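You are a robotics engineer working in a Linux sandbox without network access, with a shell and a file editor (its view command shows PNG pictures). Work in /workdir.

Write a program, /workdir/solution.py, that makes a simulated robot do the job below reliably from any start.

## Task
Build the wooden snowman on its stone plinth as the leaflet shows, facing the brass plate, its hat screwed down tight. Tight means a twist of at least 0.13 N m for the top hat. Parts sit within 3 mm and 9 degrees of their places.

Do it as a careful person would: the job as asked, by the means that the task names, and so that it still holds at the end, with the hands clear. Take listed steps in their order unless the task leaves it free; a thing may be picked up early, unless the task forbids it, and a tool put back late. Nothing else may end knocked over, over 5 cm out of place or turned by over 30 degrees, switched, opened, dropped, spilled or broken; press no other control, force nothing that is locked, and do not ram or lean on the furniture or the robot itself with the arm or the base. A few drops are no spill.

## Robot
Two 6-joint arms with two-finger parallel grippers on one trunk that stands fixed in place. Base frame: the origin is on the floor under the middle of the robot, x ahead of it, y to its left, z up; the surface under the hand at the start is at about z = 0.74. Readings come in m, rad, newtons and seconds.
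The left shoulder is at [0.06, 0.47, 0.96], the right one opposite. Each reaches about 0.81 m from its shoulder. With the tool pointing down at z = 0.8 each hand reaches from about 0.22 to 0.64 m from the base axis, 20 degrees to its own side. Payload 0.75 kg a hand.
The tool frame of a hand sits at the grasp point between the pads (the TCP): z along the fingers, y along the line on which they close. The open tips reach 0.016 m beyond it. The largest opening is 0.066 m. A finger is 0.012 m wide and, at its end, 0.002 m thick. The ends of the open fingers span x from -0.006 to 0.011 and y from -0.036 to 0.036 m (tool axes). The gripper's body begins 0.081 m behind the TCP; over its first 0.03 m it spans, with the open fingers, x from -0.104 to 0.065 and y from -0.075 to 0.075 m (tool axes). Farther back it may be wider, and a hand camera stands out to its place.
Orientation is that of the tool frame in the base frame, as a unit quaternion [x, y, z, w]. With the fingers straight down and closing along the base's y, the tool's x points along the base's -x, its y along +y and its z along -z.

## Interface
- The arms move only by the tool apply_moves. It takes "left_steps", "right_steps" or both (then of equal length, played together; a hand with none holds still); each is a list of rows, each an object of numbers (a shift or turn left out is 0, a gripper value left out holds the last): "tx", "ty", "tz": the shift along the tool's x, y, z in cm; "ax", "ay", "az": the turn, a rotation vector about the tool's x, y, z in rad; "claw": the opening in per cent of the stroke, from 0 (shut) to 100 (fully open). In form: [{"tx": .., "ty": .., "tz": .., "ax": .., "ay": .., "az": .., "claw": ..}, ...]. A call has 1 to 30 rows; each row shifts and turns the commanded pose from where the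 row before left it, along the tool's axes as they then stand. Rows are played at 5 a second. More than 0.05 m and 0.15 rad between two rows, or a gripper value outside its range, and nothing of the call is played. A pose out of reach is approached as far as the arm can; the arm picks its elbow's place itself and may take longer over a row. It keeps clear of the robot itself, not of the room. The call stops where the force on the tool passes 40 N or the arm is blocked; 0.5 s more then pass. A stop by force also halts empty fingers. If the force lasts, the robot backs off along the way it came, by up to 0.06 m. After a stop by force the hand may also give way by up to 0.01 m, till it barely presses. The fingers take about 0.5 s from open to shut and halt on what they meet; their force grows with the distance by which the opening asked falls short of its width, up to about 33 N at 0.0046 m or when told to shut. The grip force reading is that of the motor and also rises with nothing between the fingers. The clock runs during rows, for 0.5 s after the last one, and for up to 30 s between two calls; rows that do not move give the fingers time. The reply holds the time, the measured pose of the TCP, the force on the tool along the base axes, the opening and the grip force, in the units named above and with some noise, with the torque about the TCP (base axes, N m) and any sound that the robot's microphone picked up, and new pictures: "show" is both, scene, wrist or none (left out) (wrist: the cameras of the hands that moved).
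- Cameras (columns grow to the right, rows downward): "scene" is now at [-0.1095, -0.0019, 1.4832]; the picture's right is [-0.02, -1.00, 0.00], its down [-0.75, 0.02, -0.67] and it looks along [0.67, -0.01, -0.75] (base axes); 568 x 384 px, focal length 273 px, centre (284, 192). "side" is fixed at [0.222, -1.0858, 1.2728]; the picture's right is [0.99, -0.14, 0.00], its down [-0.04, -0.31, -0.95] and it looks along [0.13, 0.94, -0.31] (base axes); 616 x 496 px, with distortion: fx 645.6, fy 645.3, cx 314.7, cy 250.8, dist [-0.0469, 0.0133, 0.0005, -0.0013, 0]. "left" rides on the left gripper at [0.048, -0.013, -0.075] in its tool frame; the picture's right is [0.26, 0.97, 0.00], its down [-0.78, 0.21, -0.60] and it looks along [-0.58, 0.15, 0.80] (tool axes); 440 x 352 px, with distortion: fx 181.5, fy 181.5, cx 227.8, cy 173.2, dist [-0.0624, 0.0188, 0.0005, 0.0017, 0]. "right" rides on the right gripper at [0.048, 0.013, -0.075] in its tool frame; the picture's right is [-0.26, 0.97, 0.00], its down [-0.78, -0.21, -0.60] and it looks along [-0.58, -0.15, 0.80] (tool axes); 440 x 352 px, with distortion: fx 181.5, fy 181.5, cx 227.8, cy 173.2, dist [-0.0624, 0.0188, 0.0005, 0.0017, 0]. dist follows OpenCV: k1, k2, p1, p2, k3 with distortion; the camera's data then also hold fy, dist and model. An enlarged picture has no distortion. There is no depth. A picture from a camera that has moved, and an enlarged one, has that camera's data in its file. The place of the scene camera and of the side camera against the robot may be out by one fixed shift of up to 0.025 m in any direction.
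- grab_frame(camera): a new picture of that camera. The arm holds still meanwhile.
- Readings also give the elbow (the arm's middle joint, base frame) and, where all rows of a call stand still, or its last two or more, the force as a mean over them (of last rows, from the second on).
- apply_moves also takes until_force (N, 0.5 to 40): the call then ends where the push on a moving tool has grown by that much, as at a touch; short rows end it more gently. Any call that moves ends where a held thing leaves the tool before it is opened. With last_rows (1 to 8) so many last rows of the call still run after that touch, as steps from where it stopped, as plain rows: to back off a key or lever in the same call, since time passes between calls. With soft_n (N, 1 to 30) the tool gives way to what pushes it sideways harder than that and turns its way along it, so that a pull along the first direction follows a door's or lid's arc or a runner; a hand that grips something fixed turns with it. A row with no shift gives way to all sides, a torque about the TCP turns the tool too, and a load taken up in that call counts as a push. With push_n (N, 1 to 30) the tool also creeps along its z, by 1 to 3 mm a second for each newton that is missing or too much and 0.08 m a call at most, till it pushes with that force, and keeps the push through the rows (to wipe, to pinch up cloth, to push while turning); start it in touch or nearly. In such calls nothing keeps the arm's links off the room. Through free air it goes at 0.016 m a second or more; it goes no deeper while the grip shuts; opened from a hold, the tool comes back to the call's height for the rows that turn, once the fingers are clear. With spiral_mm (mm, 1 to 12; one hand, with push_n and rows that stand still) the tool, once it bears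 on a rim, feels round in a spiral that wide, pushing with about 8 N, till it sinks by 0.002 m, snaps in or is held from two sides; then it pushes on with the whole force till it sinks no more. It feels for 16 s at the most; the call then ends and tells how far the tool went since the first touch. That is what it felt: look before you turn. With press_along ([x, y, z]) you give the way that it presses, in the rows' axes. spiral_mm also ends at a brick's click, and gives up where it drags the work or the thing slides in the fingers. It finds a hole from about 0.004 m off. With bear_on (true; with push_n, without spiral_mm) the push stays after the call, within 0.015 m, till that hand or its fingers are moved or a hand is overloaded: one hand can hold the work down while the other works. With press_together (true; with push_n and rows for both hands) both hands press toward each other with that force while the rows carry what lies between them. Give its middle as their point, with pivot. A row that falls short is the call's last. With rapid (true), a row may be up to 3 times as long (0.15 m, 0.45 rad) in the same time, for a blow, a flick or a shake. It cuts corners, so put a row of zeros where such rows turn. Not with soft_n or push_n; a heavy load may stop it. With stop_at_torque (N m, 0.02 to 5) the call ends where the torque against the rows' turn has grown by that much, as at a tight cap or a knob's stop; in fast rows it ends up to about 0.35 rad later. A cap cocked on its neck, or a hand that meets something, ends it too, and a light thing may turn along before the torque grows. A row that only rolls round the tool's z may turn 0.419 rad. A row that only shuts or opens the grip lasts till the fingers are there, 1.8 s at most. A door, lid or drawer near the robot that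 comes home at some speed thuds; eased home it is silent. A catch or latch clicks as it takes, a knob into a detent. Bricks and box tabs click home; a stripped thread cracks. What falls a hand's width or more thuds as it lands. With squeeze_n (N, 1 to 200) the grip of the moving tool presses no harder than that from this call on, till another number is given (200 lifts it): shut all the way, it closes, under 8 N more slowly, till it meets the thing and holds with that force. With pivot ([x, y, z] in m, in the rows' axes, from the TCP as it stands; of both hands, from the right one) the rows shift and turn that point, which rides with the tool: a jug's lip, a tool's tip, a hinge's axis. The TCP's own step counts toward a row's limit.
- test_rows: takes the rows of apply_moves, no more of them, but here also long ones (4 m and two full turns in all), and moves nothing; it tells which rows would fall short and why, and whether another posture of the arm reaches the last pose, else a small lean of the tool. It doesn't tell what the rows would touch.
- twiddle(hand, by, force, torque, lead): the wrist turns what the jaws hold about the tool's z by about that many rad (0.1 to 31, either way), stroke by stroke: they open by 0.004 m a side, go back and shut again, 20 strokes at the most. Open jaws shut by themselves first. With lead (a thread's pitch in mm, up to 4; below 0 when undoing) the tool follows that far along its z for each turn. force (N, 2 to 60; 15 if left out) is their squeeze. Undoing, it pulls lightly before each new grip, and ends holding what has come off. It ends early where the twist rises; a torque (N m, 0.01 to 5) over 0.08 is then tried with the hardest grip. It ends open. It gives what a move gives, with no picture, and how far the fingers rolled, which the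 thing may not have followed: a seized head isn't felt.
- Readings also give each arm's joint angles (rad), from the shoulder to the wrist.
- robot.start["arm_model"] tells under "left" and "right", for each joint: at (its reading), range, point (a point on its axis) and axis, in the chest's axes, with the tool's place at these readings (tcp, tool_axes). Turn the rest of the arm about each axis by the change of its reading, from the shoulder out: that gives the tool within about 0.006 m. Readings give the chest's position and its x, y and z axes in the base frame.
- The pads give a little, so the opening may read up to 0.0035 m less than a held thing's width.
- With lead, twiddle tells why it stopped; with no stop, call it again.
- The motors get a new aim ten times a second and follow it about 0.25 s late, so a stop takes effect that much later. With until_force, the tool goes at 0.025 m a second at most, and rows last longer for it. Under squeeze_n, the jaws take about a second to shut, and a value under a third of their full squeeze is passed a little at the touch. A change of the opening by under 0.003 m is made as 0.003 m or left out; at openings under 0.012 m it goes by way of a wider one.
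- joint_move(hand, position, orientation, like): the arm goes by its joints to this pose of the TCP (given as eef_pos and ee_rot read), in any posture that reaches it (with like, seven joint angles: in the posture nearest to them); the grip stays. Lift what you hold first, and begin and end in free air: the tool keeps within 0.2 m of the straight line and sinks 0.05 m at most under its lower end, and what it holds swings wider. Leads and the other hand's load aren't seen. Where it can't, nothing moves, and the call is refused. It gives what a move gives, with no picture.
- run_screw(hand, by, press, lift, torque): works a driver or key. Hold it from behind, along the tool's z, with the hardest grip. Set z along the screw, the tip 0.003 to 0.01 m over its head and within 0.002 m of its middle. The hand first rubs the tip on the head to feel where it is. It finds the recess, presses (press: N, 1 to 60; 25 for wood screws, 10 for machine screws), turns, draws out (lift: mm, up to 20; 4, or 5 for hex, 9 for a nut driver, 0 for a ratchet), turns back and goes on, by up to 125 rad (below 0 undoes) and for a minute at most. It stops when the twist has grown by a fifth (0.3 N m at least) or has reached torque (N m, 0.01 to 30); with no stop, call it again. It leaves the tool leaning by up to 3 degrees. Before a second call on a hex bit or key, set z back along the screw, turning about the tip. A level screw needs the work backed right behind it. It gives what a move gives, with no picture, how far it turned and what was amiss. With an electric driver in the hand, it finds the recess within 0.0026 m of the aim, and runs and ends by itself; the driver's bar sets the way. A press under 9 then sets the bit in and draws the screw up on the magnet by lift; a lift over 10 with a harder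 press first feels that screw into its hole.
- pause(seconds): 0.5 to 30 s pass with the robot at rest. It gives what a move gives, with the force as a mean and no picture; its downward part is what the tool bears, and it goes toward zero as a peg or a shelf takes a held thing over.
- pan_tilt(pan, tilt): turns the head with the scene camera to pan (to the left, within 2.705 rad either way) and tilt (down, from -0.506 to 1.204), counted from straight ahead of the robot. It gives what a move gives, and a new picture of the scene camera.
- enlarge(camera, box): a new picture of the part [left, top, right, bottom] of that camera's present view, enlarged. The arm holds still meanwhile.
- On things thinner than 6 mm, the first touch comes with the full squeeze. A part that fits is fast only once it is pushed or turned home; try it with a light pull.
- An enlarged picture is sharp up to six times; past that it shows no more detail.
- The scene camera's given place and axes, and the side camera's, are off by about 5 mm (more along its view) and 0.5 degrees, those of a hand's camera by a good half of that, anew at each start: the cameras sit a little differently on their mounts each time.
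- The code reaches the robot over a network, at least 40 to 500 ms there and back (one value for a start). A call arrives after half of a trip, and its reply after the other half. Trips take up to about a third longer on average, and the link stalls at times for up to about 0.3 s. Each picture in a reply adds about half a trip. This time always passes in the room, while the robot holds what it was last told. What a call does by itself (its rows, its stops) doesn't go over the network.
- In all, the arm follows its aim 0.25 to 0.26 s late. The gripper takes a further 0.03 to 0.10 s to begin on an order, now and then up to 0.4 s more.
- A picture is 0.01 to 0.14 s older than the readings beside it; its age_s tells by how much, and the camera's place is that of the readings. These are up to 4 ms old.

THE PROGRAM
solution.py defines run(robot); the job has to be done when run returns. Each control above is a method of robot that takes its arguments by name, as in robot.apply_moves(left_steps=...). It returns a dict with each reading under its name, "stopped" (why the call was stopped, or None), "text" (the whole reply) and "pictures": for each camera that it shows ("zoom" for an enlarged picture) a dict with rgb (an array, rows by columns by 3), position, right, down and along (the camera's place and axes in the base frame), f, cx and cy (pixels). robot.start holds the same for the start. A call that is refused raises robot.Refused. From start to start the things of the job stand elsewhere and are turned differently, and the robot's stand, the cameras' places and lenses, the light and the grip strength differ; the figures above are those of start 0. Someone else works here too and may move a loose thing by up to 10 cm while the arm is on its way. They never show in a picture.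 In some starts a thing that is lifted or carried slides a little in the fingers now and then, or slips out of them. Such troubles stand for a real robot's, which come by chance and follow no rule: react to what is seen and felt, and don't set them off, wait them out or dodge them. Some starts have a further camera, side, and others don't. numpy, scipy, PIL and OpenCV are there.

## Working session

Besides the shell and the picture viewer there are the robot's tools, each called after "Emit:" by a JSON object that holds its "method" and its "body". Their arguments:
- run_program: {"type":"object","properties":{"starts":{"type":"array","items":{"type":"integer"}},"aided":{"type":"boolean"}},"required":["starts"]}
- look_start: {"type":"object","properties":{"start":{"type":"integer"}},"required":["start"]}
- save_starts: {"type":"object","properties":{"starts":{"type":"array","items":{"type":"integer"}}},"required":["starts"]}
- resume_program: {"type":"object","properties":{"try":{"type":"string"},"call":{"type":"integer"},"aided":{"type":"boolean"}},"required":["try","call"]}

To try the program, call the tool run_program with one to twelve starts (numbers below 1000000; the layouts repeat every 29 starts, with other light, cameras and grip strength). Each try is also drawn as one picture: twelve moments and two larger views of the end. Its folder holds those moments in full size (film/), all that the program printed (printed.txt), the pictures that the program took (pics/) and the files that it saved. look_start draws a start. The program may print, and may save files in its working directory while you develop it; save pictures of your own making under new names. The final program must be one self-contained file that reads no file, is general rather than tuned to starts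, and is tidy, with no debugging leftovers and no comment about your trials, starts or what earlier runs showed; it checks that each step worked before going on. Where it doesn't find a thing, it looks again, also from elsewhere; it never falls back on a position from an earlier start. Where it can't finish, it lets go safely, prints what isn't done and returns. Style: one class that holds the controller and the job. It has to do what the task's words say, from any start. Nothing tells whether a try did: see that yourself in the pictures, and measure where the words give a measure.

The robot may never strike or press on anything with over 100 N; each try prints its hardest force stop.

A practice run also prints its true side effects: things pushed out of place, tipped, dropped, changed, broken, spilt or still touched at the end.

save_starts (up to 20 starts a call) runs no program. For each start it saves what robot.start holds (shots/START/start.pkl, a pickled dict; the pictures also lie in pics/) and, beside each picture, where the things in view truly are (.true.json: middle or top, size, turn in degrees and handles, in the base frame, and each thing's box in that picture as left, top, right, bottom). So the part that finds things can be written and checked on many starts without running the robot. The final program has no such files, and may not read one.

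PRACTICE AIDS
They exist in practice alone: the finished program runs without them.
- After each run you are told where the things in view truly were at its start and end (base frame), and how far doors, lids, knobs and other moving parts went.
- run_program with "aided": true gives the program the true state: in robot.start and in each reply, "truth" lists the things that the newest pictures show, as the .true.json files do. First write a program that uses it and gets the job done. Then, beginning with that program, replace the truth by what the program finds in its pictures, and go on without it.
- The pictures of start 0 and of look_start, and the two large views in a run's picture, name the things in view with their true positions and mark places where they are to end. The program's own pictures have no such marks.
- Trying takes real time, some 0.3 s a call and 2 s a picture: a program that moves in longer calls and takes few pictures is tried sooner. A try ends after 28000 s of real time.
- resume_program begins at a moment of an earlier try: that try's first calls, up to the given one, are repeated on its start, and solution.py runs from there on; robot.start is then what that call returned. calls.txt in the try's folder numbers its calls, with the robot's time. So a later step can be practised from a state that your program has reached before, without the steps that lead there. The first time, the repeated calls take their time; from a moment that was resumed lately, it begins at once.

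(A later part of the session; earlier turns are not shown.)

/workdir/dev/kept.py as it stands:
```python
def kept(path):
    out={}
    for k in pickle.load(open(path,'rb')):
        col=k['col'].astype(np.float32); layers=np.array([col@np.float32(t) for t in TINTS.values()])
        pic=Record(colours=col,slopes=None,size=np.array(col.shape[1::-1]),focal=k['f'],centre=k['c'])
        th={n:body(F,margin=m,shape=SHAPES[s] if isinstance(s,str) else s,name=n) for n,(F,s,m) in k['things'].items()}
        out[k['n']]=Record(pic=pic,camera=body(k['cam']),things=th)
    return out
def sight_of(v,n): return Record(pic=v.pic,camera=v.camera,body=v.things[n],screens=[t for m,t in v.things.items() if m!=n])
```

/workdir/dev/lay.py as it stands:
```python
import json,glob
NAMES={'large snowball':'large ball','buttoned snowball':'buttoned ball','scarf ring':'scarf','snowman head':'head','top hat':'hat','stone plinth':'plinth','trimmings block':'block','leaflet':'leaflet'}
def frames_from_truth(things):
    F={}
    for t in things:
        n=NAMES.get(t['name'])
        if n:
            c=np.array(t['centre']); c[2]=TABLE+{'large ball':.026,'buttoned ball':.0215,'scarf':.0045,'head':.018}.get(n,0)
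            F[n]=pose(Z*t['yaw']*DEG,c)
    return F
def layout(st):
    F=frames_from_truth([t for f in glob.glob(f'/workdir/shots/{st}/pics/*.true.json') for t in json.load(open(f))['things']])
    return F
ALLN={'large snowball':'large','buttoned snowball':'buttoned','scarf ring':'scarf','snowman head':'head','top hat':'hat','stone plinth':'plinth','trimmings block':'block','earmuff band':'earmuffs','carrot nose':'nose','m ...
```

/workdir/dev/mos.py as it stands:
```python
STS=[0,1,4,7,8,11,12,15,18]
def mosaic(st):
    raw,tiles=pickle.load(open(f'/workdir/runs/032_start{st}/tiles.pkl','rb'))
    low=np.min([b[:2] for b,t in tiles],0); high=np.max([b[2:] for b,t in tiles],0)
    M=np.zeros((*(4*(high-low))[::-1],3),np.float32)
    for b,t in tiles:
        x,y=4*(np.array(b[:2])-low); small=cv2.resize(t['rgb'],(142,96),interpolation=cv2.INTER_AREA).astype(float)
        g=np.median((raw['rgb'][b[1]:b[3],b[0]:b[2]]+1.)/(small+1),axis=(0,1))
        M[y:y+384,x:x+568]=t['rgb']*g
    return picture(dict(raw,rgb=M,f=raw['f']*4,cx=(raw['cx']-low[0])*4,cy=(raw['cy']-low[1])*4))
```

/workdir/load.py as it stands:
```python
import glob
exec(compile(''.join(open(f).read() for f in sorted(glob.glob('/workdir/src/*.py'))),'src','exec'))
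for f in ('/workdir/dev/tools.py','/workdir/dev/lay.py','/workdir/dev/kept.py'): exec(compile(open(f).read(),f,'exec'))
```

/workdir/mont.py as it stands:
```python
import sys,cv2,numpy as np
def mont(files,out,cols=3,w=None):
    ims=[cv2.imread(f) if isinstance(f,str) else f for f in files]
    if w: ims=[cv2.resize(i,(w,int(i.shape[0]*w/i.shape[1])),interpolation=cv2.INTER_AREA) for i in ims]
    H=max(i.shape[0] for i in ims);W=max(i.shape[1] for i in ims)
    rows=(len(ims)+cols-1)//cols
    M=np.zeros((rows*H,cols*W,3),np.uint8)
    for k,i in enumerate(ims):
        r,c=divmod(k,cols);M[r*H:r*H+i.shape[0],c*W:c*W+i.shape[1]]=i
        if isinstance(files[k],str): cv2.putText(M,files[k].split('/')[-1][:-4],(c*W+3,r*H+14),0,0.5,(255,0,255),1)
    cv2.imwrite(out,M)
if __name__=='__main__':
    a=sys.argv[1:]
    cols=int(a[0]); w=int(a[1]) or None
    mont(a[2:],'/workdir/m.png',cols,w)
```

```bash
cd /workdir; cat src/i_plan.py src/f_plan.py src/c_parts.py
```

```text
    # ------------------------------------------------------------ choosing the way for a part

    def add(self, name):
        """Enters a thing: a trimming at its home on the block, any other as yet to be found."""
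        kind, home = (PARTS[name].kind, PARTS[name].home) if name in PARTS else (name, None)
        thing = self.things[name] = body(np.eye(4), name=name, kind=kind, shape=SHAPES[kind], skin=skin(SHAPES[kind], 6 * MM))
        thing.lost, thing.sake = home is None, None
        if home:
            thing.frame = home.mouth @ shift(-Z * home.depth)
            thing.parent, thing.bed = self.things[home.host], home.depth
            thing.sway, thing.spread = SEATED, doubt((2, 2, 2 * (kind == 'earmuffs')), .5)

    def attach(self, thing, parent, sway, bed=0.0):
        """Lets a thing ride on a hand or another thing, or lie on the table, from where it is now.
        `sway` is how it may shift there, and `bed` how deep it sits in its parent."""
        thing.frame = world(thing) if parent is None else inverse(world(parent)) @ world(thing)
        thing.parent, thing.sway, thing.spread, thing.bed, thing.trust = parent, sway, sway / 16, bed, 1

    def hold(self, arm, thing):
        """Lets a part ride in the fingers. One camera tells a slim part's distance badly, so it is trusted little."""
        self.attach(thing, arm.hand, about(inverse(world(thing)) @ arm.hand.frame, IN_FINGERS))
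        arm.held, thing.anchor, thing.trust = thing, thing.frame, .02 if PARTS[thing.name].peg else 1

    def lodge(self, thing, place, free):
        """Lets a part ride at a place, with those of its deviations from the seat that are free there."""
        self.attach(thing, place.base, IN_HOLE if place.entry else ON_TABLE, place.entry)
        thing.frame = moved(place.seat, twist(place.seat, thing.frame) * free)

    def settle(self, thing, place):
        """Lets a peg sink to the floor of an upright hole, or droop by its play in a slanting one."""
        down, middle = -world(thing)[2, :3], shift(Z * place.entry / 2)
        if down[2] < -.9:
            thing.frame = thing.frame @ shift(-Z * twist(place.seat, thing.frame)[5] / 2)
        else:
            thing.frame = thing.frame @ middle @ pose(unit(np.cross(Z, down)) * DROOP) @ inverse(middle)
            thing.spread = thing.sway = doubt((.4, .4, 3), (.1, .1, 1.5))

    def seat(self, place, height=0.0):
        return (place.seat if place.base is None else world(place.base) @ place.seat) @ shift(Z * height)

    def goal(self, thing):
        """A part's seat on the plinth; `ahead` is the cost that remains after each turn of it there."""
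        item = PARTS[thing.name]
        seat = inverse(PARTS[item.host].seat) @ item.seat if item.host in PARTS else item.seat
        return Record(base=self.things[item.host], seat=seat, entry=item.entry, drops=item.drops, final=True,
                      ahead=np.where(np.arange(ROUND) % (ROUND // item.turns), np.inf, 0))

    def misfit(self, thing):
        """How a part lies against the nearest of its right poses on the plinth, as a twist; and that pose."""
        item = PARTS[thing.name]
        seats = world(self.things['plinth']) @ item.seat @ SPINS[::ROUND // item.turns]
        offs = np.array([twist(seat, world(thing)) for seat in seats])
        turn = np.linalg.norm(offs[:, :3], axis=1).argmin()
        return offs[turn] * (1, 1, item.turns < ROUND, 1, 1, 1), turn * (ROUND // item.turns)

    def entered(self, thing):
        """Whether a part is on its post or in its hole, though maybe not all the way or turned amiss."""
        off = twist(self.seat(self.goal(thing)), world(thing))
        return np.hypot(*off[3:5]) < 4 * MM and -4 * MM < off[5] < PARTS[thing.name].entry - 2 * MM

    def stopovers(self, thing):
        """Places where a part can wait for a new grip: empty holes for a peg, else free spots on the table."""
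        item, solids, places = PARTS[thing.name], self.solids(but=thing), []
        for hole in UPRIGHT_HOLES + [item.home] * (thing.kind == 'nose') if item.peg else ():
            base, entry = self.things[hole.host], min(hole.depth, item.peg)
            if gaps(carry(world(base) @ hole.mouth, [Z * 5 * MM]), solids)[0] > 2 * MM:
                places.append(Record(base=base, seat=hole.mouth @ shift(-Z * entry), entry=entry))
        if not item.peg:
            places = [Record(base=None, seat=standing(thing.kind, *spot), entry=0.0) for spot in self.free_spots(thing)]
        return [Record(**vars(place), drops=(min(place.entry, 2 * MM),), final=False, ahead=np.full(ROUND, np.inf)) for place in places]

    def free_spots(self, thing):
        """The roomiest spots of bare table to the left, in the middle and to the right."""
        solids = [s for other in self.known() if other is not thing for s in solids_at(other.shape, world(other))]
        room = gaps(self.bare + Z * 15 * MM, solids, .1)
        spots = []
        for middle in ((.36, .22), (.3, 0), (.45, 0), (.36, -.22)):
            merit = np.where(room > 45 * MM, room - .3 * np.linalg.norm(self.bare[:, :2] - middle, axis=1), -np.inf)
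            if np.isfinite(merit).any() and tuple(self.bare[merit.argmax(), :2]) not in spots:
                spots.append(tuple(self.bare[merit.argmax(), :2]))
        return spots

    def leave_costs(self, arm, holds, place, solids):
        frame = self.seat(place)
        return grip_costs(arm.side, holds, frame, frame[:3, 2] * (place.entry + HOVER), solids, place.drops)

    def take_costs(self, thing, solids, frame=None):
        frame = world(thing) if frame is None else frame
        run = frame[:3, 2] * (thing.bed + HOVER) if thing.bed else Z * HOVER
        return np.array([grip_costs(arm.side, PARTS[thing.name].grips, frame, run, solids)[0] for arm in self.arms])

    def later_cost(self, thing, moves):
        """The cost of taking a part when its turn has come, if some things are first moved to other poses."""
        frames = {other.name: world(other) for other in self.known()}
        for name in itertools.takewhile(lambda name: name != thing.name, PARTS):
            frames[name] = frames['plinth'] @ PARTS[name].seat
        frames.update(moves)
        own = frames.pop(thing.name)
        solids = [s for name, frame in frames.items() for s in solids_at(self.things[name].shape, frame)]
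        return self.take_costs(thing, TRUNK + solids, own).min()

    def routes(self, thing, detours):
        """The places where a part can go next, and the cost of bringing it home by each arm, grip and side.
        A part that is moved for the sake of a later grip only goes to a stopover."""
        holds, solids = PARTS[thing.name].grips, self.solids(but=thing)
        places = [self.goal(thing)] + (self.stopovers(thing) if detours else [])
        costs = np.array([[turnings(self.leave_costs(arm, holds, place, solids)[0]) for arm in self.arms] for place in places])

        def remaining():
            ahead = np.array([place.ahead for place in places])
            return (costs + ahead[:, None, :, None, None]).min((0, 2)) + [hold.costs for hold in holds]

        for _ in range(2):
            rest = remaining()
            for cost, place in zip(costs[1:], places[1:]):
                place.ahead = REGRIP + (cost + rest[:, None]).min((0, 2, 3))
        for place in places if thing.sake else ():
            allowed = place.base is not self.things['plinth']
            place.ahead = place.ahead + (self.later_cost(thing.sake, {thing.name: self.seat(place)}) if allowed else np.inf)
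        return places, remaining()

    def way_costs(self, thing):
        """The cost of bringing a part to its seat by each arm, grip and side. Notes the places on its way."""
        taking = self.take_costs(thing, self.solids(but=thing))
        for detours in (bool(thing.sake), True):
            thing.places, rest = self.routes(thing, detours and taking.min() < np.inf)
            if (taking + rest).min() < REGRIP or detours:
                return taking + rest

    def choose_mover(self, thing):
        """What to move now so that a loose part can be taken in its turn: the part itself, which the growing
        snowman would put out of reach, or a tall trimming that stands before it. None if nothing need be moved."""
        later = self.later_cost(thing, {})
        for mover in (thing, self.things['broom'], self.things['tree']) if later > 2 * REGRIP else ():
            if mover is thing or self.later_cost(thing, {mover.name: np.eye(4)}) < later - REGRIP:
                mover.sake = thing
                if self.way_costs(mover).min() < later + REGRIP:
                    return mover
                mover.sake = None
        return None

    def choose_grip(self, thing):
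        """The arm and the grip that bring a part to its seat most easily."""
        holds, costs = PARTS[thing.name].grips, self.way_costs(thing)
        if costs.min() == np.inf:
            raise Trouble(f'no grip for the {thing.name}')
        which, row, spin = cheapest(costs)
        print('PLAN', thing.name, costs.min(), self.arms[which].name, np.degrees(np.arccos(-holds[row].tools[0, 2, 2])), holds[row].width)
        return self.arms[which], Record(tool=holds[row].tools[spin], width=holds[row].width)

    def direct_cost(self, thing):
        """The cost of mounting a part without setting it down on the way."""
        return (self.take_costs(thing, self.solids(but=thing)) + self.routes(thing, False)[1]).min()

    def choose_place(self, arm):
        """Where the held part goes next, as it now lies in the fingers."""
        thing = arm.held
        hold, solids = Record(tools=SPINS @ inverse(thing.frame), width=arm.width + 1.5 * MM), self.solids(but=thing)
        for _ in range(2):
            costs, drops = np.swapaxes([self.leave_costs(arm, [hold], place, solids) for place in thing.places], 0, 1)[:, :, 0]
            costs += [place.ahead for place in thing.places]
            if costs.min() < np.inf:
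                which, turn = cheapest(costs)
                place = thing.places[which]
                print('PLACE', which, turn, costs.min())
                return Record(base=place.base, seat=place.seat @ SPINS[turn], entry=place.entry,
                              drop=drops[which, turn], final=place.final)
            thing.places = self.routes(thing, True)[0]
        raise Trouble(f'no place for the {thing.name}')

    def choose_stroke(self, hat):
        """The arm, the first grip and the clockwise angle of the best stroke for turning the hat."""
        solids, options = self.solids(but=hat), []
        for arm, hold in itertools.product(self.arms, PARTS['hat'].grips[2:-1]):
            tools = world(hat) @ hold.tools
            costs, joints = strain(arm.side, tools), joints_for(arm.side, tools)
            costs += [crowding([tool, tool @ shift(-Z * STANDOFF)], opening(hold.width), solids) if cost < np.inf else 0
                      for tool, cost in zip(tools, costs)]
            for first, count in itertools.product(range(ROUND), range(3, 22)):
                spins = first - np.arange(count + 1)
                if np.abs(np.diff(joints[spins], axis=0)).max() < .6:
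                    cost = costs[spins].max() + 4 * hold.costs[0] + 12 / count
                    options.append((cost, arm, Record(tool=hold.tools[first], width=hold.width), count * 2 * np.pi / ROUND))
        cost, *stroke = min(options, key=lambda option: option[0], default=[np.inf])
        if cost == np.inf:
            raise Trouble('no hand can turn the hat')
        print('STROKE', cost, stroke[0].name, np.degrees(np.arccos(-stroke[1].tool[2, 2])), stroke[2])
        return stroke



# ---------------------------------------------------------------- choosing grips

HOVER, STANDOFF, WIDEST = 8 * MM, 45 * MM, .066


def strain(side, tools):
    """How awkward tool poses are for an arm; infinite where it can't take them."""
    joints = joints_for(side, tools)
    span = np.linalg.norm(tools[..., :3, 3] - HAND * tools[..., :3, 2] - shoulder(side), axis=-1)
    bend = joints[..., 4]
    cost = sum(np.maximum(excess, 0) ** 2 for excess in ((span - .5) / .07, (span - .575) / .006, (np.abs(bend - 1.25) - .45) / .4))
    return np.where(within(joints, MARGINS) & (span < .597), cost, np.inf)


def hand_gaps(tool, width, solids):
    """How near the fingers and the rest of a hand come to the solids, and to the table."""
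    finger = FINGER_SKIN + Y * width / 2
    fingers, palm = carry(tool, np.vstack([finger, finger * (1, -1, 1)])), carry(tool, PALM_SKIN)
    return (min(gaps(fingers, solids, .02).min(), fingers[:, 2].min() - TABLE + 3 * MM),
            min(gaps(palm, solids, .03).min(), palm[:, 2].min() - TABLE - 8 * MM))


def crowding(tools, width, solids):
    """The cost of a hand's nearness to other things in some poses; infinite where it would touch."""
    worst = 0.0
    for tool in tools:
        fingers, palm = hand_gaps(tool, width, solids)
        if fingers < 1 * MM or palm < 7 * MM:
            return np.inf
        worst = max(worst, (max(8 * MM - fingers, 0) / (5 * MM)) ** 2 + (max(22 * MM - palm, 0) / (10 * MM)) ** 2)
    return worst


def opening(width):
    return min(width + 14 * MM, WIDEST)


def grip_costs(side, holds, frame, run, solids, drops=(0,)):
    """For each grip and side of a part that lies at a frame and comes free by the shift `run`: the
    cost of taking or leaving it there, and from how high it would have to be let go."""
    costs, heights = np.full((len(holds), ROUND), np.inf), np.zeros((len(holds), ROUND))
    for row, hold in enumerate(holds):
        seated = frame @ hold.tools
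        raised = shift(run) @ seated
        ways = np.array([seated, seated @ shift(-Z * STANDOFF), raised])
        rolls = np.ptp(joints_for(side, ways), axis=0).max(-1)
        reach = np.where(rolls < 1.2, strain(side, ways).max(0), np.inf)
        for spin in np.flatnonzero(np.isfinite(reach)):
            for drop in drops:
                low = shift(unit(run) * drop) @ seated[spin]
                way = [low, low @ shift(-Z * STANDOFF / 2), low @ shift(-Z * STANDOFF), (low + raised[spin]) / 2]
                cost = reach[spin] + crowding(way, opening(hold.width), solids) + drop / (12 * MM)
                if cost < costs[row, spin]:
                    costs[row, spin], heights[row, spin] = cost, drop
                elif np.isfinite(cost):
                    break
    return costs, heights


def turnings(costs):
    """Grip costs for each turn of the part about its axis: turns x grips x sides."""
    return np.array([np.roll(costs, -turn, axis=1) for turn in range(ROUND)])


def cheapest(costs):
    return np.unravel_index(np.argmin(costs), np.shape(costs))


# ---------------------------------------------------------------- the kit
# The plinth's frame has its front, with the brass plate, toward -y. A peg's frame lies at its tip.

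TABLE = .74
POST, SOCKET = np.array([0, 14, 0]), np.array([68, -34, 30])
ARM_RISE, NOSE_RISE, DROOP, STUD = 30, 10, 3 * DEG, 15.5 * MM


def mirrored(corners):
    return [(-x, z) for x, z in corners[::-1]] + corners


SHAPES = {
    'plinth': shape(
        polyhedron(cuboid((-100, 100), (-65, 65), (0, 30)), 'any', 'any', 2.5),
        polyhedron(np.array(cuboid((-5, 5), (-5, 5), (30, 171)) + cuboid((-3, 3), (-3, 3), (174,))) + POST, 'any'),
        placed(turned([(2.5, 174), (2.5, 188.5)]), at(POST)),
        *[spot(SOCKET * (side, 1, 1), Z, radius, tint)
          for side in (-1, 1) for radius, tint in ((3, 'dark'), (6.3, 'any'))],
        patch([(-45, -65.5, 6), (45, -65.5, 6), (45, -65.5, 24), (-45, -65.5, 24)], -Y, 'wood', 2)),
    'block': shape(
        polyhedron(cuboid((-65, 65), (-110, 110), (0, 24)), 'wood', 'any', 2.5),
        polyhedron(cuboid((-47, -23), (-92, -72), (24, 58)), 'any'),
        polyhedron(cuboid((-9, 9), (17, 35), (24, 56)), 'any'), placed(turned([(4.5, 56), (4.5, 61)]), at(26 * Y)),
        *[spot((x, y, 24), Z, 3.2, 'dark') for x in (-35, 35) for y in (-25, 80)]),
    'leaflet': shape(polyhedron([(x, y, z) for x in (-210, 210) for y, z in ((-96, 0), (-94, 0), (41, 264))], 'any', None, 4),
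                     polyhedron([(x, y, z) for x in (-210, 210) for y, z in ((-93, 0), (96, 0), (43, 262))])),
    'large': shape(ball(29, 26), bore(26), bore(-26)),
    'buttoned': shape(
        ball(24.5, 21.5), bore(21.5), bore(-21.5),
        *[spot(24.3 * bearing(90 * side, ARM_RISE), bearing(90 * side, ARM_RISE), 3.2, 'dark') for side in (-1, 1)],
        *[bead(24.3 * bearing(0, rise), 3.5, 1.7) for rise in (-22, .5, 23)]),
    'head': shape(
        ball(21, 18), bore(18), bore(-18), spot(20.8 * bearing(0, NOSE_RISE), bearing(0, NOSE_RISE), 2.9, 'dark'),
        *[bead(20.9 * bearing(25.3 * side, 27.6), 2.5, 1.3) for side in (-1, 1)]),
    'scarf': shape(turned([(16.3, -4.5), (18.9, -2.5), (18.9, 2.5), (16.3, 4.5)], 'red'),
                   bore(4.5, 'any'), bore(-4.5, 'any')),
    'hat': shape(turned([(25, 0), (25, 4)], 'dark'), turned([(14.6, 4), (14.95, 10.8)]),
                 turned([(14.95, 10.8), (16, 31.2), (14.9, 32.3)], 'dark'), ribbon(15, 4, 10.8, 'red')),
    'earmuffs': shape(
        arch(mirrored([(12.3, 4), (21, -.2), (25.9, -8)]), mirrored([(12.3, 0), (18.5, -3.2), (22.4, -9.8)]), 10, 'green'),
        *[placed(turned([(11, 21.9), (11, 27.4), (9, 29.5)], 'green'), at((0, 0, -18.1), 90 * side * Y)) for side in (1, -1)],
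        bore(4, 'any')),
    'arm': shape(
        turned([(2.2, 0), (2.95, 1), (2.95, 37.2)], 'dark'), turned([(6, 37.2), (6, 42.4)], 'any'), ribbon(6, 37.2, 42.4, 'pale'),
        turned([(4.4, 40.4), (7.05, 47), (7.05, 57.1), (5, 61.75), (1, 64)], 'red'),
        placed(oval(3.05, 5.1, 'red'), at((0, -7.9, 51), 28 * X))),
    'nose': shape(
        turned([(2, 0), (2.7, 1), (2.7, 10)], 'any'),
        turned([(6.1, 10), (6.4, 12), (5.9, 24), (1.6, 42)], 'red')),
    'broom': shape(
        turned([(2.2, 0), (2.9, 1), (2.9, 83.4)], 'dark'), turned([(5.7, 83.4), (5.7, 86.5)], 'any'),
        turned([(6.45, 86.5), (6.45, 93.1)], 'red'), ribbon(6.45, 86.5, 93.1, 'red'),
        turned([(6.25, 93.1), (10.8, 119.9)], 'any')),
    'tree': shape(
        turned([(2.2, 0), (3, 1), (3, 15)], 'dark'), turned([(6, 15), (6, 23.8)], 'dark'),
        turned([(17, 23.8), (20.8, 26.1), (20.8, 33.4), (12.6, 48.4)], 'green'),
        turned([(13.2, 48.4), (16.2, 50.2), (16.2, 57.3), (9.6, 73)], 'green'),
        turned([(9.3, 73), (11.6, 74.2), (11.6, 81), (.9, 99)], 'green')),
}


ROUND = 24
SPINS = np.array([pose(Z * step * 2 * np.pi / ROUND) for step in range(ROUND)])


def grips(height, width, leans, depth=8, best=15, cost=0.0, spins=range(ROUND), aside=0):
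    """Ways to pinch a part's axis at a height, `depth` beyond the TCP, from each side of it.

    A lean tips the tool from along the axis (0) so that its camera looks at the part's lower end."""
    barred = np.where(np.isin(range(ROUND), spins), 0, np.inf)
    return [Record(tools=SPINS @ at((aside, 0, height), -lean * Y) @ at((3, 0, depth), 180 * Y), width=width * MM,
                   point=Z * height * MM, costs=barred + cost + ((lean - best) / 35) ** 2) for lean in leans]


def part(kind, holds, seat, entry, turns=1, home=None, peg=0, host='plinth', drops=(0,)):
    """A part's grips, its seat on the plinth and how far it runs in there, how many turns about its axis
    look alike, a trimming's home on the block, its peg's length, and from how high it may be let go."""
    return Record(kind=kind, grips=holds, seat=seat, entry=entry * MM, turns=turns, home=home, peg=peg * MM,
                  host=host, drops=np.multiply(drops, MM), snug=peg > 0 or kind == 'hat')


def hole(mouth, depth, host='block'):
    return Record(mouth=mouth, depth=depth * MM, host=host)


def arm_part(side):
    seat = at(POST + 103.5 * Z + 11.5 * bearing(90 * side, ARM_RISE), side * (90 - ARM_RISE) * Y)
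    return part('arm', grips(52, 14, range(-10, 71, 10), best=25), seat, 13, 1, hole(at((35 * side, -25, 24)), 12), 37,
                'buttoned ball')


PARTS = {
    'large ball': part('large', grips(0, 58, range(0, 56, 5), best=30), at(POST + 56 * Z), 158.5, 4,
                       drops=range(0, 60, 8)),
    'buttoned ball': part('buttoned', grips(0, 49, range(-30, 51, 10)), at(POST + 103.5 * Z), 106.5),
    'scarf': part('scarf', grips(0, 37.8, range(-20, 41, 10), 13, best=5), at(POST + 129.5 * Z), 63.5, 4),
    'head': part('head', grips(0, 42, range(-30, 51, 10)), at(POST + 152 * Z), 54.5),
    'nose': part('nose', grips(20, 12.4, range(-10, 101, 10), 9, best=30),
                 at(POST + 152 * Z + 10.8 * bearing(0, NOSE_RISE), (90 - NOSE_RISE) * X), 10, ROUND,
                 hole(at((-35, -92.3, 47.8), 90 * X), 9), 10, 'head'),
    'left arm': arm_part(1),
    'right arm': arm_part(-1),
    'earmuffs': part('earmuffs', grips(-17, 57, range(-20, 61, 10), 9, spins=(6, 18))
                     + grips(-1, 20, range(-10, 61, 10), 11, 30, 1, (0, 12), -18)
                     + grips(-17, 22, range(20, 81, 10), 10, 40, 1.5, (0, 12), -25.5),
                     at(POST + 170 * Z), 18.5, 2, hole(at((0, 26, 61)), 5)),
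    'hat': part('hat', grips(20, 30.5, range(-30, 41, 5), 6, best=0, aside=-3), at(POST + 174 * Z), 14.5, ROUND,
                drops=(4.5,)),
    'tree': part('tree', grips(77.5, 23.2, range(-10, 81, 10), best=35) + grips(54, 32.4, range(-10, 81, 10), best=35),
                 at(SOCKET - 15 * Z), 15, ROUND, hole(at((35, 80, 24)), 15), 15, drops=(2,)),
    'broom': part('broom', grips(90, 13, range(20, 101, 10), best=40) + grips(90, 13, range(-90, -49, 10), best=-70, cost=3), at(SOCKET * (-1, 1, 1) - 18 * Z), 18, ROUND,
                  hole(at((-35, 80, 24)), 18), 83, drops=(2,)),
}
UPRIGHT_HOLES = [PARTS[name].home for name in ('left arm', 'right arm', 'tree', 'broom')] + [
    hole(at(SOCKET * (side, 1, 1)), 18, 'plinth') for side in (1, -1)]
STANDS = {'plinth': 2, 'block': 0, 'leaflet': 0, 'large': 26, 'buttoned': 21.5, 'head': 18, 'scarf': 4.5, 'hat': 0,
          'earmuffs': 29.1}


def standing(kind, x, y, turn=0.0):
    """The pose of a thing that stands upright on the table."""
    return pose(Z * turn, (x, y, TABLE + STANDS[kind] * MM))


# ---------------------------------------------------------------- the hand

FINGER = [(16, -.8, 8.9, 0, 2), (-25, -15.1, 17.6, 3.8, 18.5), (-50, -25, 29, 6, 27), (-81, -25, 22, 6, 27)]


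def finger_corners(levels):
    return [(x, y, z) for z, back, front, inner, outer in levels for x in (back, front) for y in (inner, outer)]


def both_fingers(piece, width):
    """A finger and its mirror image, so far apart."""
    return shape(*[placed(piece, np.diag([1, side, 1, 1]) @ shift(Y * width / 2)) for side in (1, -1)])


FINGER_TIP = polyhedron(finger_corners(FINGER[:2]), 'dark', spacing=.5)
FINGER_TIP.edges = FINGER_TIP.edges[FINGER_TIP.edges[:, 2] > -23 * MM]
WHOLE_FINGER = shape(*[polyhedron(finger_corners(FINGER[i:i + 2])) for i in range(3)])
PALM = shape(polyhedron(cuboid((-37, 37), (-75, 75), (-135, -81))),
             polyhedron(cuboid((-104, -37), (-35, 35), (-135, -81))),
             polyhedron(cuboid((37, 65), (-26, 26), (-111, -65))),
             polyhedron(cuboid((-40, 40), (-40, 40), (-240, -135))))
FINGER_SKIN, PALM_SKIN = skin(WHOLE_FINGER, 5 * MM), skin(PALM, 15 * MM)
```

```bash
cd /workdir; head -c 3000 runs/036_start30/log.txt; ls runs/036_start30 runs/036_start30/pics | head -60; cat dev/replay.py; cat t19.py
```

```text
   joints off [-38  -2 -10  31   3 -24] rows 24 lags [[0, 0, 3, 0, 0, 0], [3, 1, 0, -3, -1, 3]]
   joints off [-3 -6 -8  2  3  0] rows 11 lags [[0, 0, 0, -1, -1, 0], [1, 2, 2, 0, 0, 0]]
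seek plinth [0.42, 0.61, 0.39, 0.51, 0.37, 0.37, 0.52, 0.31, 0.32, 0.31, 0.39, 0.27]
seek block [0.86, 0.52, 0.86, 0.85, 0.23, 0.41, 0.38, 0.28, 0.29, 0.2, 0.39, 0.35]
seek leaflet [1.0]
seek large ball [0.98]
seek buttoned ball [0.43, 0.57, 0.37, 0.42, 0.45, 0.94]
seek scarf [0.91]
seek head [0.89, 0.46, 0.87, 0.55, 0.54, 0.63, 0.45, 0.54, 0.54, 0.29, 0.38, 0.55]
seek hat [0.97]
  [1 c12] fing:109/0.98 [0. 0. 0. 0. 0. 0.]
camera True
  [2 c13] fing:113/0.96 [0. 0. 0. 0. 0. 0.]
camera True
Traceback (most recent call last):
  File "solution.py", line 1869, in run
    try: b.build()
         ~~~~~~~^^
  File "solution.py", line 1780, in build
    self.persist(self.prepare)
    ~~~~~~~~~~~~^^^^^^^^^^^^^^
  File "solution.py", line 1754, in persist
    if step(*arguments):
       ~~~~^^^^^^^^^^^^
  File "solution.py", line 1849, in prepare
    Builder.prepare(s); s.dump('prep'); return True
    ~~~~~~~~~~~~~~~^^^
  File "solution.py", line 1669, in prepare
    self.seek_by_hand(self.things[name])
    ~~~~~~~~~~~~~~~~~^^^^^^^^^^^^^^^^^^^
  File "solution.py", line 1226, in seek_by_hand
    for middle in [thing.frame[:2, 3]] * (thing.frame[2, 3] > 0) + [(x, y) for y in (0, .25, -.25) for x in (.52, .33)]:
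                  ~~~~~~~~~~~~~~~~~~~~~^~~~~~~~~~~~~~~~~~~~~~~~~
TypeError: can't multiply sequence by non-int of type 'numpy.bool'

MISFIT large ball [  0.     0.    -1.77 321.75  10.88 710.  ]
MISFIT buttoned ball [  0.     0.   -82.65 354.8   85.88 658.  ]
MISFIT scarf [  0.     0.    38.35 389.88 190.04 615.  ]
MISFIT head [  0.     0.     7.45 319.99 211.83 606.  ]
MISFIT nose [ 18.72 -78.73   0.   159.94 638.27 388.92]
MISFIT left arm [  41.99  -49.39  -72.73 -367.37 -353.48  649.19]
MISFIT right arm [ -41.99   49.39  -72.73  750.23 -284.4   -13.94]
MISFIT earmuffs [   0.      0.    -80.74  433.2  -310.73  626.  ]
MISFIT hat [   0.      0.     -0.    295.47 -389.87  561.5 ]
MISFIT tree [  0.     0.    -0.   388.53 334.98 734.  ]
MISFIT broom [  0.     0.    -0.   354.08 473.35 734.  ]
END 75.34607434272766 ['large ball', 'buttoned ball', 'scarf', 'head', 'nose', 'left arm', 'right arm', 'earmuffs', 'hat', 'tree', 'broom'] False
runs/036_start30:
calls.txt
film
film.png
log.txt
ov
pics
printed.txt
solution.py
st

runs/036_start30/pics:
000_left.json
000_left.png
000_right.json
000_right.png
000_scene.json
000_scene.png
000_side.json
000_side.png
006_scene.json
006_scene.png
007_zoom.json
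007_zoom.png
008_zoom.json
008_zoom.png
009_zoom.json
009_zoom.png
010_zoom.json
010_zoom.png
011_zoom.json
011_zoom.png
012_zoom.json
012_zoom.png
013_zoom.json
013_zoom.png
015_zoom.json
015_zoom.png
import json,pickle,os,time,sys
from PIL import Image
np.set_printoptions(precision=2, suppress=True, linewidth=200)
exec(open('/workdir/dev/hooks.py').read().split('LOG=')[0])
class Off(Builder):
    def show(s,sights):
        s.last=sights
        if s.loud: print('     ',' '.join(f"{getattr(x.body,'name','fing').replace(' ','')[:6]}:{x.count}/{x.support:.2f}" for x in sights if getattr(x,'count',0)>8))
    loud=False
    def snap(s,arm,focus=None): return s.pic
def offline(run,state,start):
    b=Off.__new__(Off); vars(b).update(pickle.load(open(glob.glob(f'/workdir/runs/{run}/state_{state}.pkl')[0],'rb'))); b.run=run
    st=pickle.load(open(f'/workdir/shots/{start}/start.pkl','rb'))
    for n,t in b.things.items(): t.shape=SHAPES[t.kind]
    for a in b.arms:
        a.lens=picture(st['pictures'][a.name]); a.nominal=inverse(tool_at(a.side,read_joints(st,a.name)))@a.lens.told
    return b
def feed(b,arm,n,width=None):
    E=[int(l.split()[0]) for l in open(f'/workdir/runs/{b.run}/calls.txt') if l.split()[3]=='enlarge']
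    f=sorted(glob.glob(f'/workdir/runs/{b.run}/pics/*_zoom.json'),key=lambda x:int(os.path.basename(x).split('_')[0]))[E.index(n)]; raw=json.load(open(f)); raw['rgb']=np.array(Image.open(f[:-4]+'png').convert('RGB'))
    b.pic=picture(raw); j=joints_for(arm.side,b.pic.told@inverse(arm.nominal))
    arm.spread=arm.spread+np.linalg.norm(j-arm.joints)*np.diag(np.r_[[.004]*6,[.001]*3]**2); arm.joints=j; arm.hand.frame=b.true_tool(arm,j)
    if width: arm.width=width
    return b.pic
def moment(run,call):
    "state just before the look at this call, with its picture"
    class U(pickle.Unpickler):
        def persistent_load(u,i): return None
    d=U(open(f'/workdir/runs/{run}/st/{call}.pkl','rb')).load(); b=Off.__new__(Off); vars(b).update(d); b.run=run
    for n,t in b.things.items(): t.shape=SHAPES[t.kind]; t.skin=skin(t.shape,6*MM)
    arm=[a for a in b.arms if a.name==d['arm']][0]; b.pic=zoom_pic(run,call)
    return b,arm
def zoom_pic(run,n):
    E=[int(l.split()[0]) for l in open(f'/workdir/runs/{run}/calls.txt') if l.split()[3]=='enlarge']
    f=sorted(glob.glob(f'/workdir/runs/{run}/pics/*_zoom.json'),key=lambda x:int(os.path.basename(x).split('_')[0]))[E.index(n)]; raw=json.load(open(f)); raw['rgb']=np.array(Image.open(f[:-4]+'png').convert('RGB'))
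    return picture(raw)
exec(open('/workdir/load.py').read()); exec(open('/workdir/dev/mos.py').read())
class R:
    def __init__(s,st):
        s.start=pickle.load(open(f'shots/{st}/start.pkl','rb')); s.raw,s.tiles=pickle.load(open(f'/workdir/runs/032_start{st}/tiles.pkl','rb')); s.st=st
class T(Builder):
    def park(s,arm): pass
    def panorama(s): s.pic=mosaic(s.robot.st); return s.pic
ims=[]
for st in map(int,sys.argv[1:] or STS):
    t=time.time(); b=T(R(st)); b.survey(); F=layout(st); print(st,'time',round(time.time()-t,1),'dz',(b.head.frame-b.pic.told)[2,3].round(4))
    for n,f in F.items():
        th=b.things[n]; per=np.pi/2 if n in('large ball','scarf') else .001 if n=='hat' else 2*np.pi
        print('     ',n,'LOST' if th.lost else ((th.frame[:2,3]-f[:2,3])*1e3).round(0), round(wrap(heading(th.frame)-heading(f),per)/DEG),end=';')
    print()
```

```bash
cd /workdir; cat src/d_fit.py
```

```text
# ---------------------------------------------------------------- laying shapes over pictures

def lens_picture(rgb, focal, centre, told):
    """An undistorted picture with its lens, and its tints' slopes for the edge search."""
    colours = cv2.GaussianBlur(np.asarray(rgb, np.float32), (0, 0), .8)
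    layers = np.array([colours @ np.float32(tint) for tint in TINTS.values()])
    return Record(colours=colours, slopes=np.stack(np.gradient(layers, axis=(2, 1)), axis=-1),
                  size=np.array(colours.shape[1::-1]), focal=focal, centre=centre, told=told)


def picture(raw):
    axes = Rotation.from_matrix(np.array([raw['right'], raw['down'], raw['along']]).T).as_matrix()
    return lens_picture(raw['rgb'], raw['f'], np.array([raw['cx'], raw['cy']]) - .5, pose(axes, raw['position']))


def shrunk(pic, factor):
    small = cv2.resize(pic.colours, None, fx=1 / factor, fy=1 / factor, interpolation=cv2.INTER_AREA)
    return lens_picture(small, pic.focal / factor, (pic.centre + .5) / factor - .5, pic.told)


def pixels(pic, points):
    """Where points given in the camera's axes lie in the picture."""
    return pic.centre + pic.focal * points[..., :2] / np.maximum(points[..., 2:], 1e-4)


def doubt(turn=0.0, slide=0.0):
    """The covariance of a pose from its deviations about and along its own axes, in degrees and mm."""
    return np.diag(np.r_[np.ones(3) * turn * DEG, np.ones(3) * slide * MM] ** 2)


def loosen(item, spread):
    """Lets the next fit move a body from where it is by about this spread."""
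    sizes, axes = np.linalg.eigh(spread)
    keep = sizes > 1e-14
    item.spread, item.modes, item.amounts = spread, axes[:, keep] * np.sqrt(sizes[keep]), np.zeros(keep.sum())
    return item


def about(frame, spread):
    """A spread about a frame that is given in a body's axes, as a spread of the body's own pose."""
    turn = frame[:3, :3]
    lever = np.block([[turn, 0 * turn], [np.cross(frame[:3, 3], turn.T).T, turn]])
    return lever @ spread @ lever.T


def body(frame, spread=doubt(), parent=None, margin=.4 * MM, **more):
    """A pose to be fitted; with a parent, it rides on that body. Edges within its margin don't count."""
    return loosen(Record(frame=frame.copy(), parent=parent, margin=margin, lost=False, amiss=False, trust=1, **more), spread)


def world(item):
    return item.frame if item.parent is None else world(item.parent) @ item.frame


def lineage(item):
    return [] if item is None else [item] + lineage(item.parent)


def crossed(points, rays, lengths, solids, margin):
    """Which of the rays from some points cross one of the solids, grown by the margin."""
    result = np.zeros(len(points), bool)
    for item in solids:
        offsets = item.middle - points
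        near = np.flatnonzero((offsets ** 2).sum(1) - (offsets * rays).sum(1) ** 2 < (item.radius + margin) ** 2)
        if len(near):
            height = points[near] @ item.planes[:, :3].T + item.planes[:, 3] - margin
            rate = rays[near] @ item.planes[:, :3].T
            reach = -height / np.where(np.abs(rate) < 1e-9, 1e-9, rate)
            enter = np.where(rate < 0, reach, 0).max(1)
            leave = np.where(rate >= 0, reach, np.inf).min(1)
            result[near] |= (leave > np.maximum(enter, 2 * MM)) & (enter < lengths[near])
    return result


def hidden(points, eye, solids, margin):
    """Which points have one of the solids between them and the eye."""
    return crossed(points, unit(eye - points), np.linalg.norm(eye - points, axis=1), solids, margin)


def outline(sight, spacing=4):
    """The visible edge samples of a sighted shape: points, pixels, outward normals and tints."""
    camera, frame = world(sight.camera), world(sight.body)
    edges, eye = sight.body.shape.edges, carry(inverse(frame), camera[:3, 3])
    rays = unit(eye - edges[:, :3])
    first, second = (edges[:, 3:6] * rays).sum(1), (edges[:, 6:9] * rays).sum(1)
    keep = np.choose(edges[:, 9].astype(int), [first * second < 0, np.minimum(first, second) > .15, first > .25])
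    edges, first, second = edges[keep], first[keep, None], second[keep, None]
    relative = inverse(camera) @ frame
    normals = ((edges[:, 6:9] * first - edges[:, 3:6] * second) * np.sign(first)) @ relative[:3, :3].T
    points = carry(relative, edges[:, :3])
    places = pixels(sight.pic, points)
    inside = np.flatnonzero((points[:, 2] > .01) & (places > 3).all(1) & (places < sight.pic.size - 4).all(1))
    cells = (places[inside] // spacing) @ (1, 1000) + edges[inside, 10] * 1e6
    keep = inside[np.unique(cells, return_index=True)[1]]
    own = sight.body.shape.solids
    keep = keep[~hidden(edges[keep, :3], eye, own, -.3 * MM)]
    for tint in {item.tint for item in own} & {'dark', 'red', 'green'}:
        rims = keep[(edges[keep, 9] == RIM) & (edges[keep, 10] == TINT_NAMES.index(tint))]
        alike = [item for item in own if item.tint == tint]
        keep = np.setdiff1d(keep, rims[crossed(edges[rims, :3], unit(edges[rims, :3] - eye), np.ones(len(rims)), alike, 0)])
    for other in sight.screens:
        to_other = inverse(world(other)) @ frame
        keep = keep[~hidden(carry(to_other, edges[keep, :3]), carry(to_other, eye), other.shape.solids, other.margin)]
    return Record(points=edges[keep, :3], places=places[keep], normals=unit(normals[keep, :2]),
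                  tints=edges[keep, 10].astype(int))


def agreement(pic, line, places):
    """How well an outline lies on edges of its tints, for many trials of its pixel places (samples x 2 x trials)."""
    scores, weights = np.zeros(places.shape[2], np.float32), np.where(line.tints == 0, .5, 1)
    for tint in np.unique(line.tints):
        rows = line.tints == tint
        slope = cv2.remap(pic.slopes[tint], places[rows, 0], places[rows, 1], cv2.INTER_LINEAR, borderMode=cv2.BORDER_REPLICATE)
        slope = -(slope @ np.float32(line.normals[rows, :, None]))[..., 0]
        slope = np.maximum(slope, 0) if tint else np.abs(slope)
        scores += weights[rows][0] * (slope / (slope + 6)).sum(0)
    return scores / weights.sum()


def nearest_edges(pic, line, reach):
    """For each sample, the offset along its normal to the likeliest edge, and that edge's weight."""
    steps = np.arange(-reach - 2, reach + 3)
    along = line.normals[:, ::-1] * (1, -1)
    profile = 0
    for aside in (-1.3, 0, 1.3):
        places = np.float32((line.places + aside * along)[:, None] + steps[:, None] * line.normals[:, None])
        profile = profile + cv2.remap(pic.colours, places, None, cv2.INTER_LINEAR, borderMode=cv2.BORDER_REPLICATE) / 3
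    change, tints = (profile[:, :-2] - profile[:, 2:]) / 2, np.array(list(TINTS.values()))[line.tints]
    slope = np.where(line.tints[:, None] == 0, np.sqrt((change ** 2).mean(-1)), (change * tints[:, None]).sum(-1))
    before, here, after = slope[:, :-2], slope[:, 1:-1], slope[:, 2:]
    weight = np.where((here > before) & (here >= after) & (here > 1.5), here / (np.abs(here) + 5), 0)
    best = (weight * np.exp(-(steps[2:-2] / (reach + 1)) ** 2)).argmax(1)
    before, here, after, weight = (a[np.arange(len(best)), best] for a in (before, here, after, weight))
    return steps[2:-2][best] + .5 * (after - before) / np.maximum(2 * here - before - after, 1e-6), weight


def blur(sight, line):
    """By how many pixels the samples may miss their edges, as the shapes are not exact."""
    depth = carry(inverse(world(sight.camera)) @ world(sight.body), line.points)[:, 2]
    return np.hypot(1, sight.pic.focal * .15 * MM / depth)


def pixel_rates(sight, line, bodies):
    """How the samples move in the picture with each mode of the bodies: samples x 2 x modes."""
    camera = world(sight.camera)
    points = carry(world(sight.body), line.points)
    seen = carry(inverse(camera), points)
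    lens = (camera[:3, :2].T - (seen[:, :2] / seen[:, 2:])[..., None] * camera[:3, 2]) * sight.pic.focal / seen[:, 2:, None]
    columns = []
    for item in bodies:
        sign = sum(item is b for b in lineage(sight.body)) - sum(item is b for b in lineage(sight.camera))
        frame = world(item)
        turns, slides = (frame[:3, :3] @ item.modes[:3]).T, (frame[:3, :3] @ item.modes[3:]).T
        columns.append(sign * (np.cross(turns, (points - frame[:3, 3])[:, None]) + slides))
    return lens @ np.concatenate(columns, axis=1).transpose(0, 2, 1)


def nudge(bodies, amounts):
    for item in bodies:
        own, amounts = np.split(amounts, [len(item.amounts)])
        item.amounts = item.amounts + own
        item.frame = moved(item.frame, item.modes @ own)


def guesses(sights, bodies, trials, count=1):
    """Tries a grid of the deviations that move the outlines in one picture most, and gives the best few."""
    lines = [outline(sight) for sight in sights]
    total = sum(len(line.points) for line in lines)
    if total < 12:
        return []
    every = 1 + total // 200
    rates = np.vstack([pixel_rates(sight, line, bodies) for sight, line in zip(sights, lines)])[::every]
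    line = Record(**{name: np.concatenate([getattr(one, name) for one in lines])[::every] for name in vars(lines[0])})
    _, sizes, modes = np.linalg.svd(rates.reshape(-1, rates.shape[2]) / np.sqrt(len(rates)), full_matrices=False)
    sizes, modes, pitch = 2.7 * sizes[:3], modes[:3], 1.5
    while np.prod(2 * (sizes // pitch) + 1) > trials:
        pitch *= 1.1
    steps = np.stack(np.meshgrid(*[np.arange(-(size // pitch), size // pitch + 1) for size in sizes]), -1).reshape(-1, len(sizes))
    grid = (steps * pitch * 2.7 / np.maximum(sizes, 1e-9)) @ modes
    pic = sights[0].pic
    if pitch > 2.2:
        soft = [cv2.GaussianBlur(layer, (0, 0), pitch / 2.5) * np.sqrt(pitch / 2) for layer in pic.slopes]
        pic = Record(slopes=np.array(soft), size=pic.size)
    score = agreement(pic, line, np.float32(line.places[:, :, None]) + np.float32(rates) @ np.float32(grid.T))
    score, best = score - .004 * (grid ** 2).sum(1), []
    while len(best) < count and score.max() > -1:
        best.append(grid[score.argmax()])
        score[np.abs(steps - steps[score.argmax()]).max(1) < 3] = -1
    return best


def search(sights, bodies, trials=6000):
    for amounts in guesses(sights, bodies, trials):
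        nudge(bodies, amounts)


def refine(sights, bodies, reaches=(6, 4, 2, 2)):
    """Fits the bodies to the edges of all sights; notes each sight's support and each body's spread.

    Each sight's outline may also be a little too wide or too narrow as a whole."""
    count = sum(len(item.amounts) for item in bodies)
    for reach in reaches:
        rates, offsets, weights = [np.zeros((0, count + len(sights)))], [[]], [[]]
        for sight, own in zip(sights, np.eye(len(sights))):
            line = outline(sight)
            sight.count, sight.support = len(line.points), 0.0
            if sight.count:
                offset, weight = nearest_edges(sight.pic, line, reach)
                noise = blur(sight, line)
                sight.support = np.mean((weight > .3) & (np.abs(offset) < 1.2 * noise))
                across = (line.normals[:, None] @ pixel_rates(sight, line, bodies))[:, 0] / noise[:, None]
                rates.append(np.hstack([across, np.tile(.25 * own, (sight.count, 1))]))
                offsets.append(offset / noise)
                weights.append(weight * sight.body.trust)
        rates, offsets, weights = np.vstack(rates), np.concatenate(offsets), np.concatenate(weights)
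        amounts = np.concatenate([item.amounts for item in bodies] + [np.zeros(len(sights))])
        step = np.zeros(len(amounts))
        for scale in np.geomspace(reach, max(.5, reach / 5), 5):
            trust = weights / (1 + ((offsets - rates @ step) / scale) ** 2) ** 2
            information = rates.T @ (rates * trust[:, None]) + np.eye(len(amounts))
            step = np.linalg.solve(information, rates.T @ (trust * offsets) - amounts)
        nudge(bodies, step)
    spread, start = np.linalg.inv(information), 0
    for item in bodies:
        end = start + len(item.amounts)
        item.spread, start = item.modes @ spread[start:end, start:end] @ item.modes.T, end


def merit(sight):
    """The samples of an outline that lie on an edge, less those that don't."""
    line = outline(sight, 2)
    if not len(line.points):
        return 0.0
    offset, weight = nearest_edges(sight.pic, line, 2)
    return (weight / (1 + (offset / blur(sight, line)) ** 2) - .25).sum()


def refind(sight, fingers):
    """Seeks a body anew as far as it can sway, and takes a new pose if that fits clearly better.
    As a slide along its axis shifts few of its edges, those slides are all tried, too."""
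    item, best = sight.body, (merit(sight) + 2 + .03 * sight.count, dict(vars(sight.body)))
    start, wide, bare = item.frame, item.spread + item.sway, Record(**{**vars(sight), 'screens': fingers})
    notes = [round(best[0], 1)]
    loosen(item, wide)
    for frame in [moved(start, item.modes @ amounts) for amounts in guesses([bare], [item], 15000, 3)] + [None]:
        item.frame = slid(sight, best[1]['frame'], 3.5 * np.sqrt(wide[5, 5])) if frame is None else frame
        loosen(item, wide)
        item.amounts = np.linalg.lstsq(item.modes, twist(start, item.frame), rcond=None)[0]
        refine([bare], [item], (4, 2))
        refine([sight], [item], (2,))
        best = max(best, (merit(sight), dict(vars(item), anchor=item.frame)), key=lambda option: option[0])
        notes.append((round(merit(sight), 1), twist(start, item.frame)[[0, 1, 3, 4, 5]] / [DEG, DEG, MM, MM, MM], frame is None))
    print('      refind', item.name, *notes)
    vars(item).update(best[1])


def fittest(sight, frames, bonus=0.0):
    merits = []
    for sight.body.frame in frames:
        merits.append(merit(sight))
    return frames[np.argmax(np.add(merits, bonus))]


def slid(sight, frame, reach):
    return fittest(sight, [frame @ shift(Z * step) for step in np.linspace(-reach, reach, 1 + int(2 * reach / MM))])


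def turn_to_fit(sight, period, trust=0.0):
    """Gives a body the best of its turns about its axis; those a period apart look alike.
    Its present turn counts as so many good samples."""
    turns = np.arange(-period / 2, period / 2, 5 * DEG)
    sight.body.frame = fittest(sight, [sight.body.frame @ pose(Z * turn) for turn in turns],
                               trust * np.exp(-(turns / (15 * DEG)) ** 2))
    refine([sight], [loosen(sight.body, doubt(3 * Z, .3 * (X + Y)))], (3, 2))


def scan(pic, camera, item, rests, spots, count):
    """The likeliest poses of a body that rests in one of some ways at one of many spots."""
    to_camera, sight = inverse(world(camera)), Record(pic=pic, camera=camera, body=item, screens=[])
    scores, cells = np.zeros((len(rests), len(spots))), (spots[:, :2] // .2) @ (1, 100)
    for cell in np.unique(cells):
        inside = np.flatnonzero(cells == cell)
        middle = spots[inside].mean(0)
        offsets = np.float32((spots[inside] - middle) @ to_camera[:3, :3].T)
        for row, rest in enumerate(rests):
            item.frame = shift(middle) @ rest
            line = outline(sight, 2)
            if len(line.points) > 8:
                line = Record(**{name: values[::1 + len(values) // 70] for name, values in vars(line).items()})
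                points = np.float32(carry(to_camera @ item.frame, line.points))
                scores[row, inside] = agreement(pic, line, np.float32(pixels(pic, points[:, None] + offsets)).swapaxes(1, 2))
    frames = []
    while len(frames) < count and scores.max() > 0:
        row, spot = np.unravel_index(scores.argmax(), scores.shape)
        frames.append(shift(spots[spot]) @ rests[row])
        alike = np.linalg.norm(rests[:, :3, :3] - rests[row, :3, :3], axis=(1, 2)) < .8
        scores[np.ix_(alike, np.linalg.norm(spots - spots[spot], axis=1) < 15 * MM)] = 0
    return frames
```

```bash
cd /workdir; cat dev/mos.py load.py; python3 mont.py 2 700 runs/036_start30/pics/006_scene.png runs/036_start30/pics/008_zoom.png runs/036_start30/pics/009_zoom.png runs/036_start30/pics/010_zoom.png; cat runs/036_start30/calls.txt | cut -c1-200 | head -14
```

```text
STS=[0,1,4,7,8,11,12,15,18]
def mosaic(st):
    raw,tiles=pickle.load(open(f'/workdir/runs/032_start{st}/tiles.pkl','rb'))
    low=np.min([b[:2] for b,t in tiles],0); high=np.max([b[2:] for b,t in tiles],0)
    M=np.zeros((*(4*(high-low))[::-1],3),np.float32)
    for b,t in tiles:
        x,y=4*(np.array(b[:2])-low); small=cv2.resize(t['rgb'],(142,96),interpolation=cv2.INTER_AREA).astype(float)
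        g=np.median((raw['rgb'][b[1]:b[3],b[0]:b[2]]+1.)/(small+1),axis=(0,1))
        M[y:y+384,x:x+568]=t['rgb']*g
    return picture(dict(raw,rgb=M,f=raw['f']*4,cx=(raw['cx']-low[0])*4,cy=(raw['cy']-low[1])*4))
import glob
exec(compile(''.join(open(f).read() for f in sorted(glob.glob('/workdir/src/*.py'))),'src','exec'))
for f in ('/workdir/dev/tools.py','/workdir/dev/lay.py','/workdir/dev/kept.py'): exec(compile(open(f).read(),f,'exec'))
1 6.0 s apply_moves
2 6.8 s joint_move
3 9.9 s apply_moves
4 10.7 s joint_move
5 11.9 s pan_tilt
6 12.1 s enlarge
7 12.2 s enlarge
8 12.3 s enlarge
9 12.4 s enlarge
10 12.5 s enlarge
11 12.6 s enlarge
12 42.3 s enlarge
13 42.4 s enlarge
```

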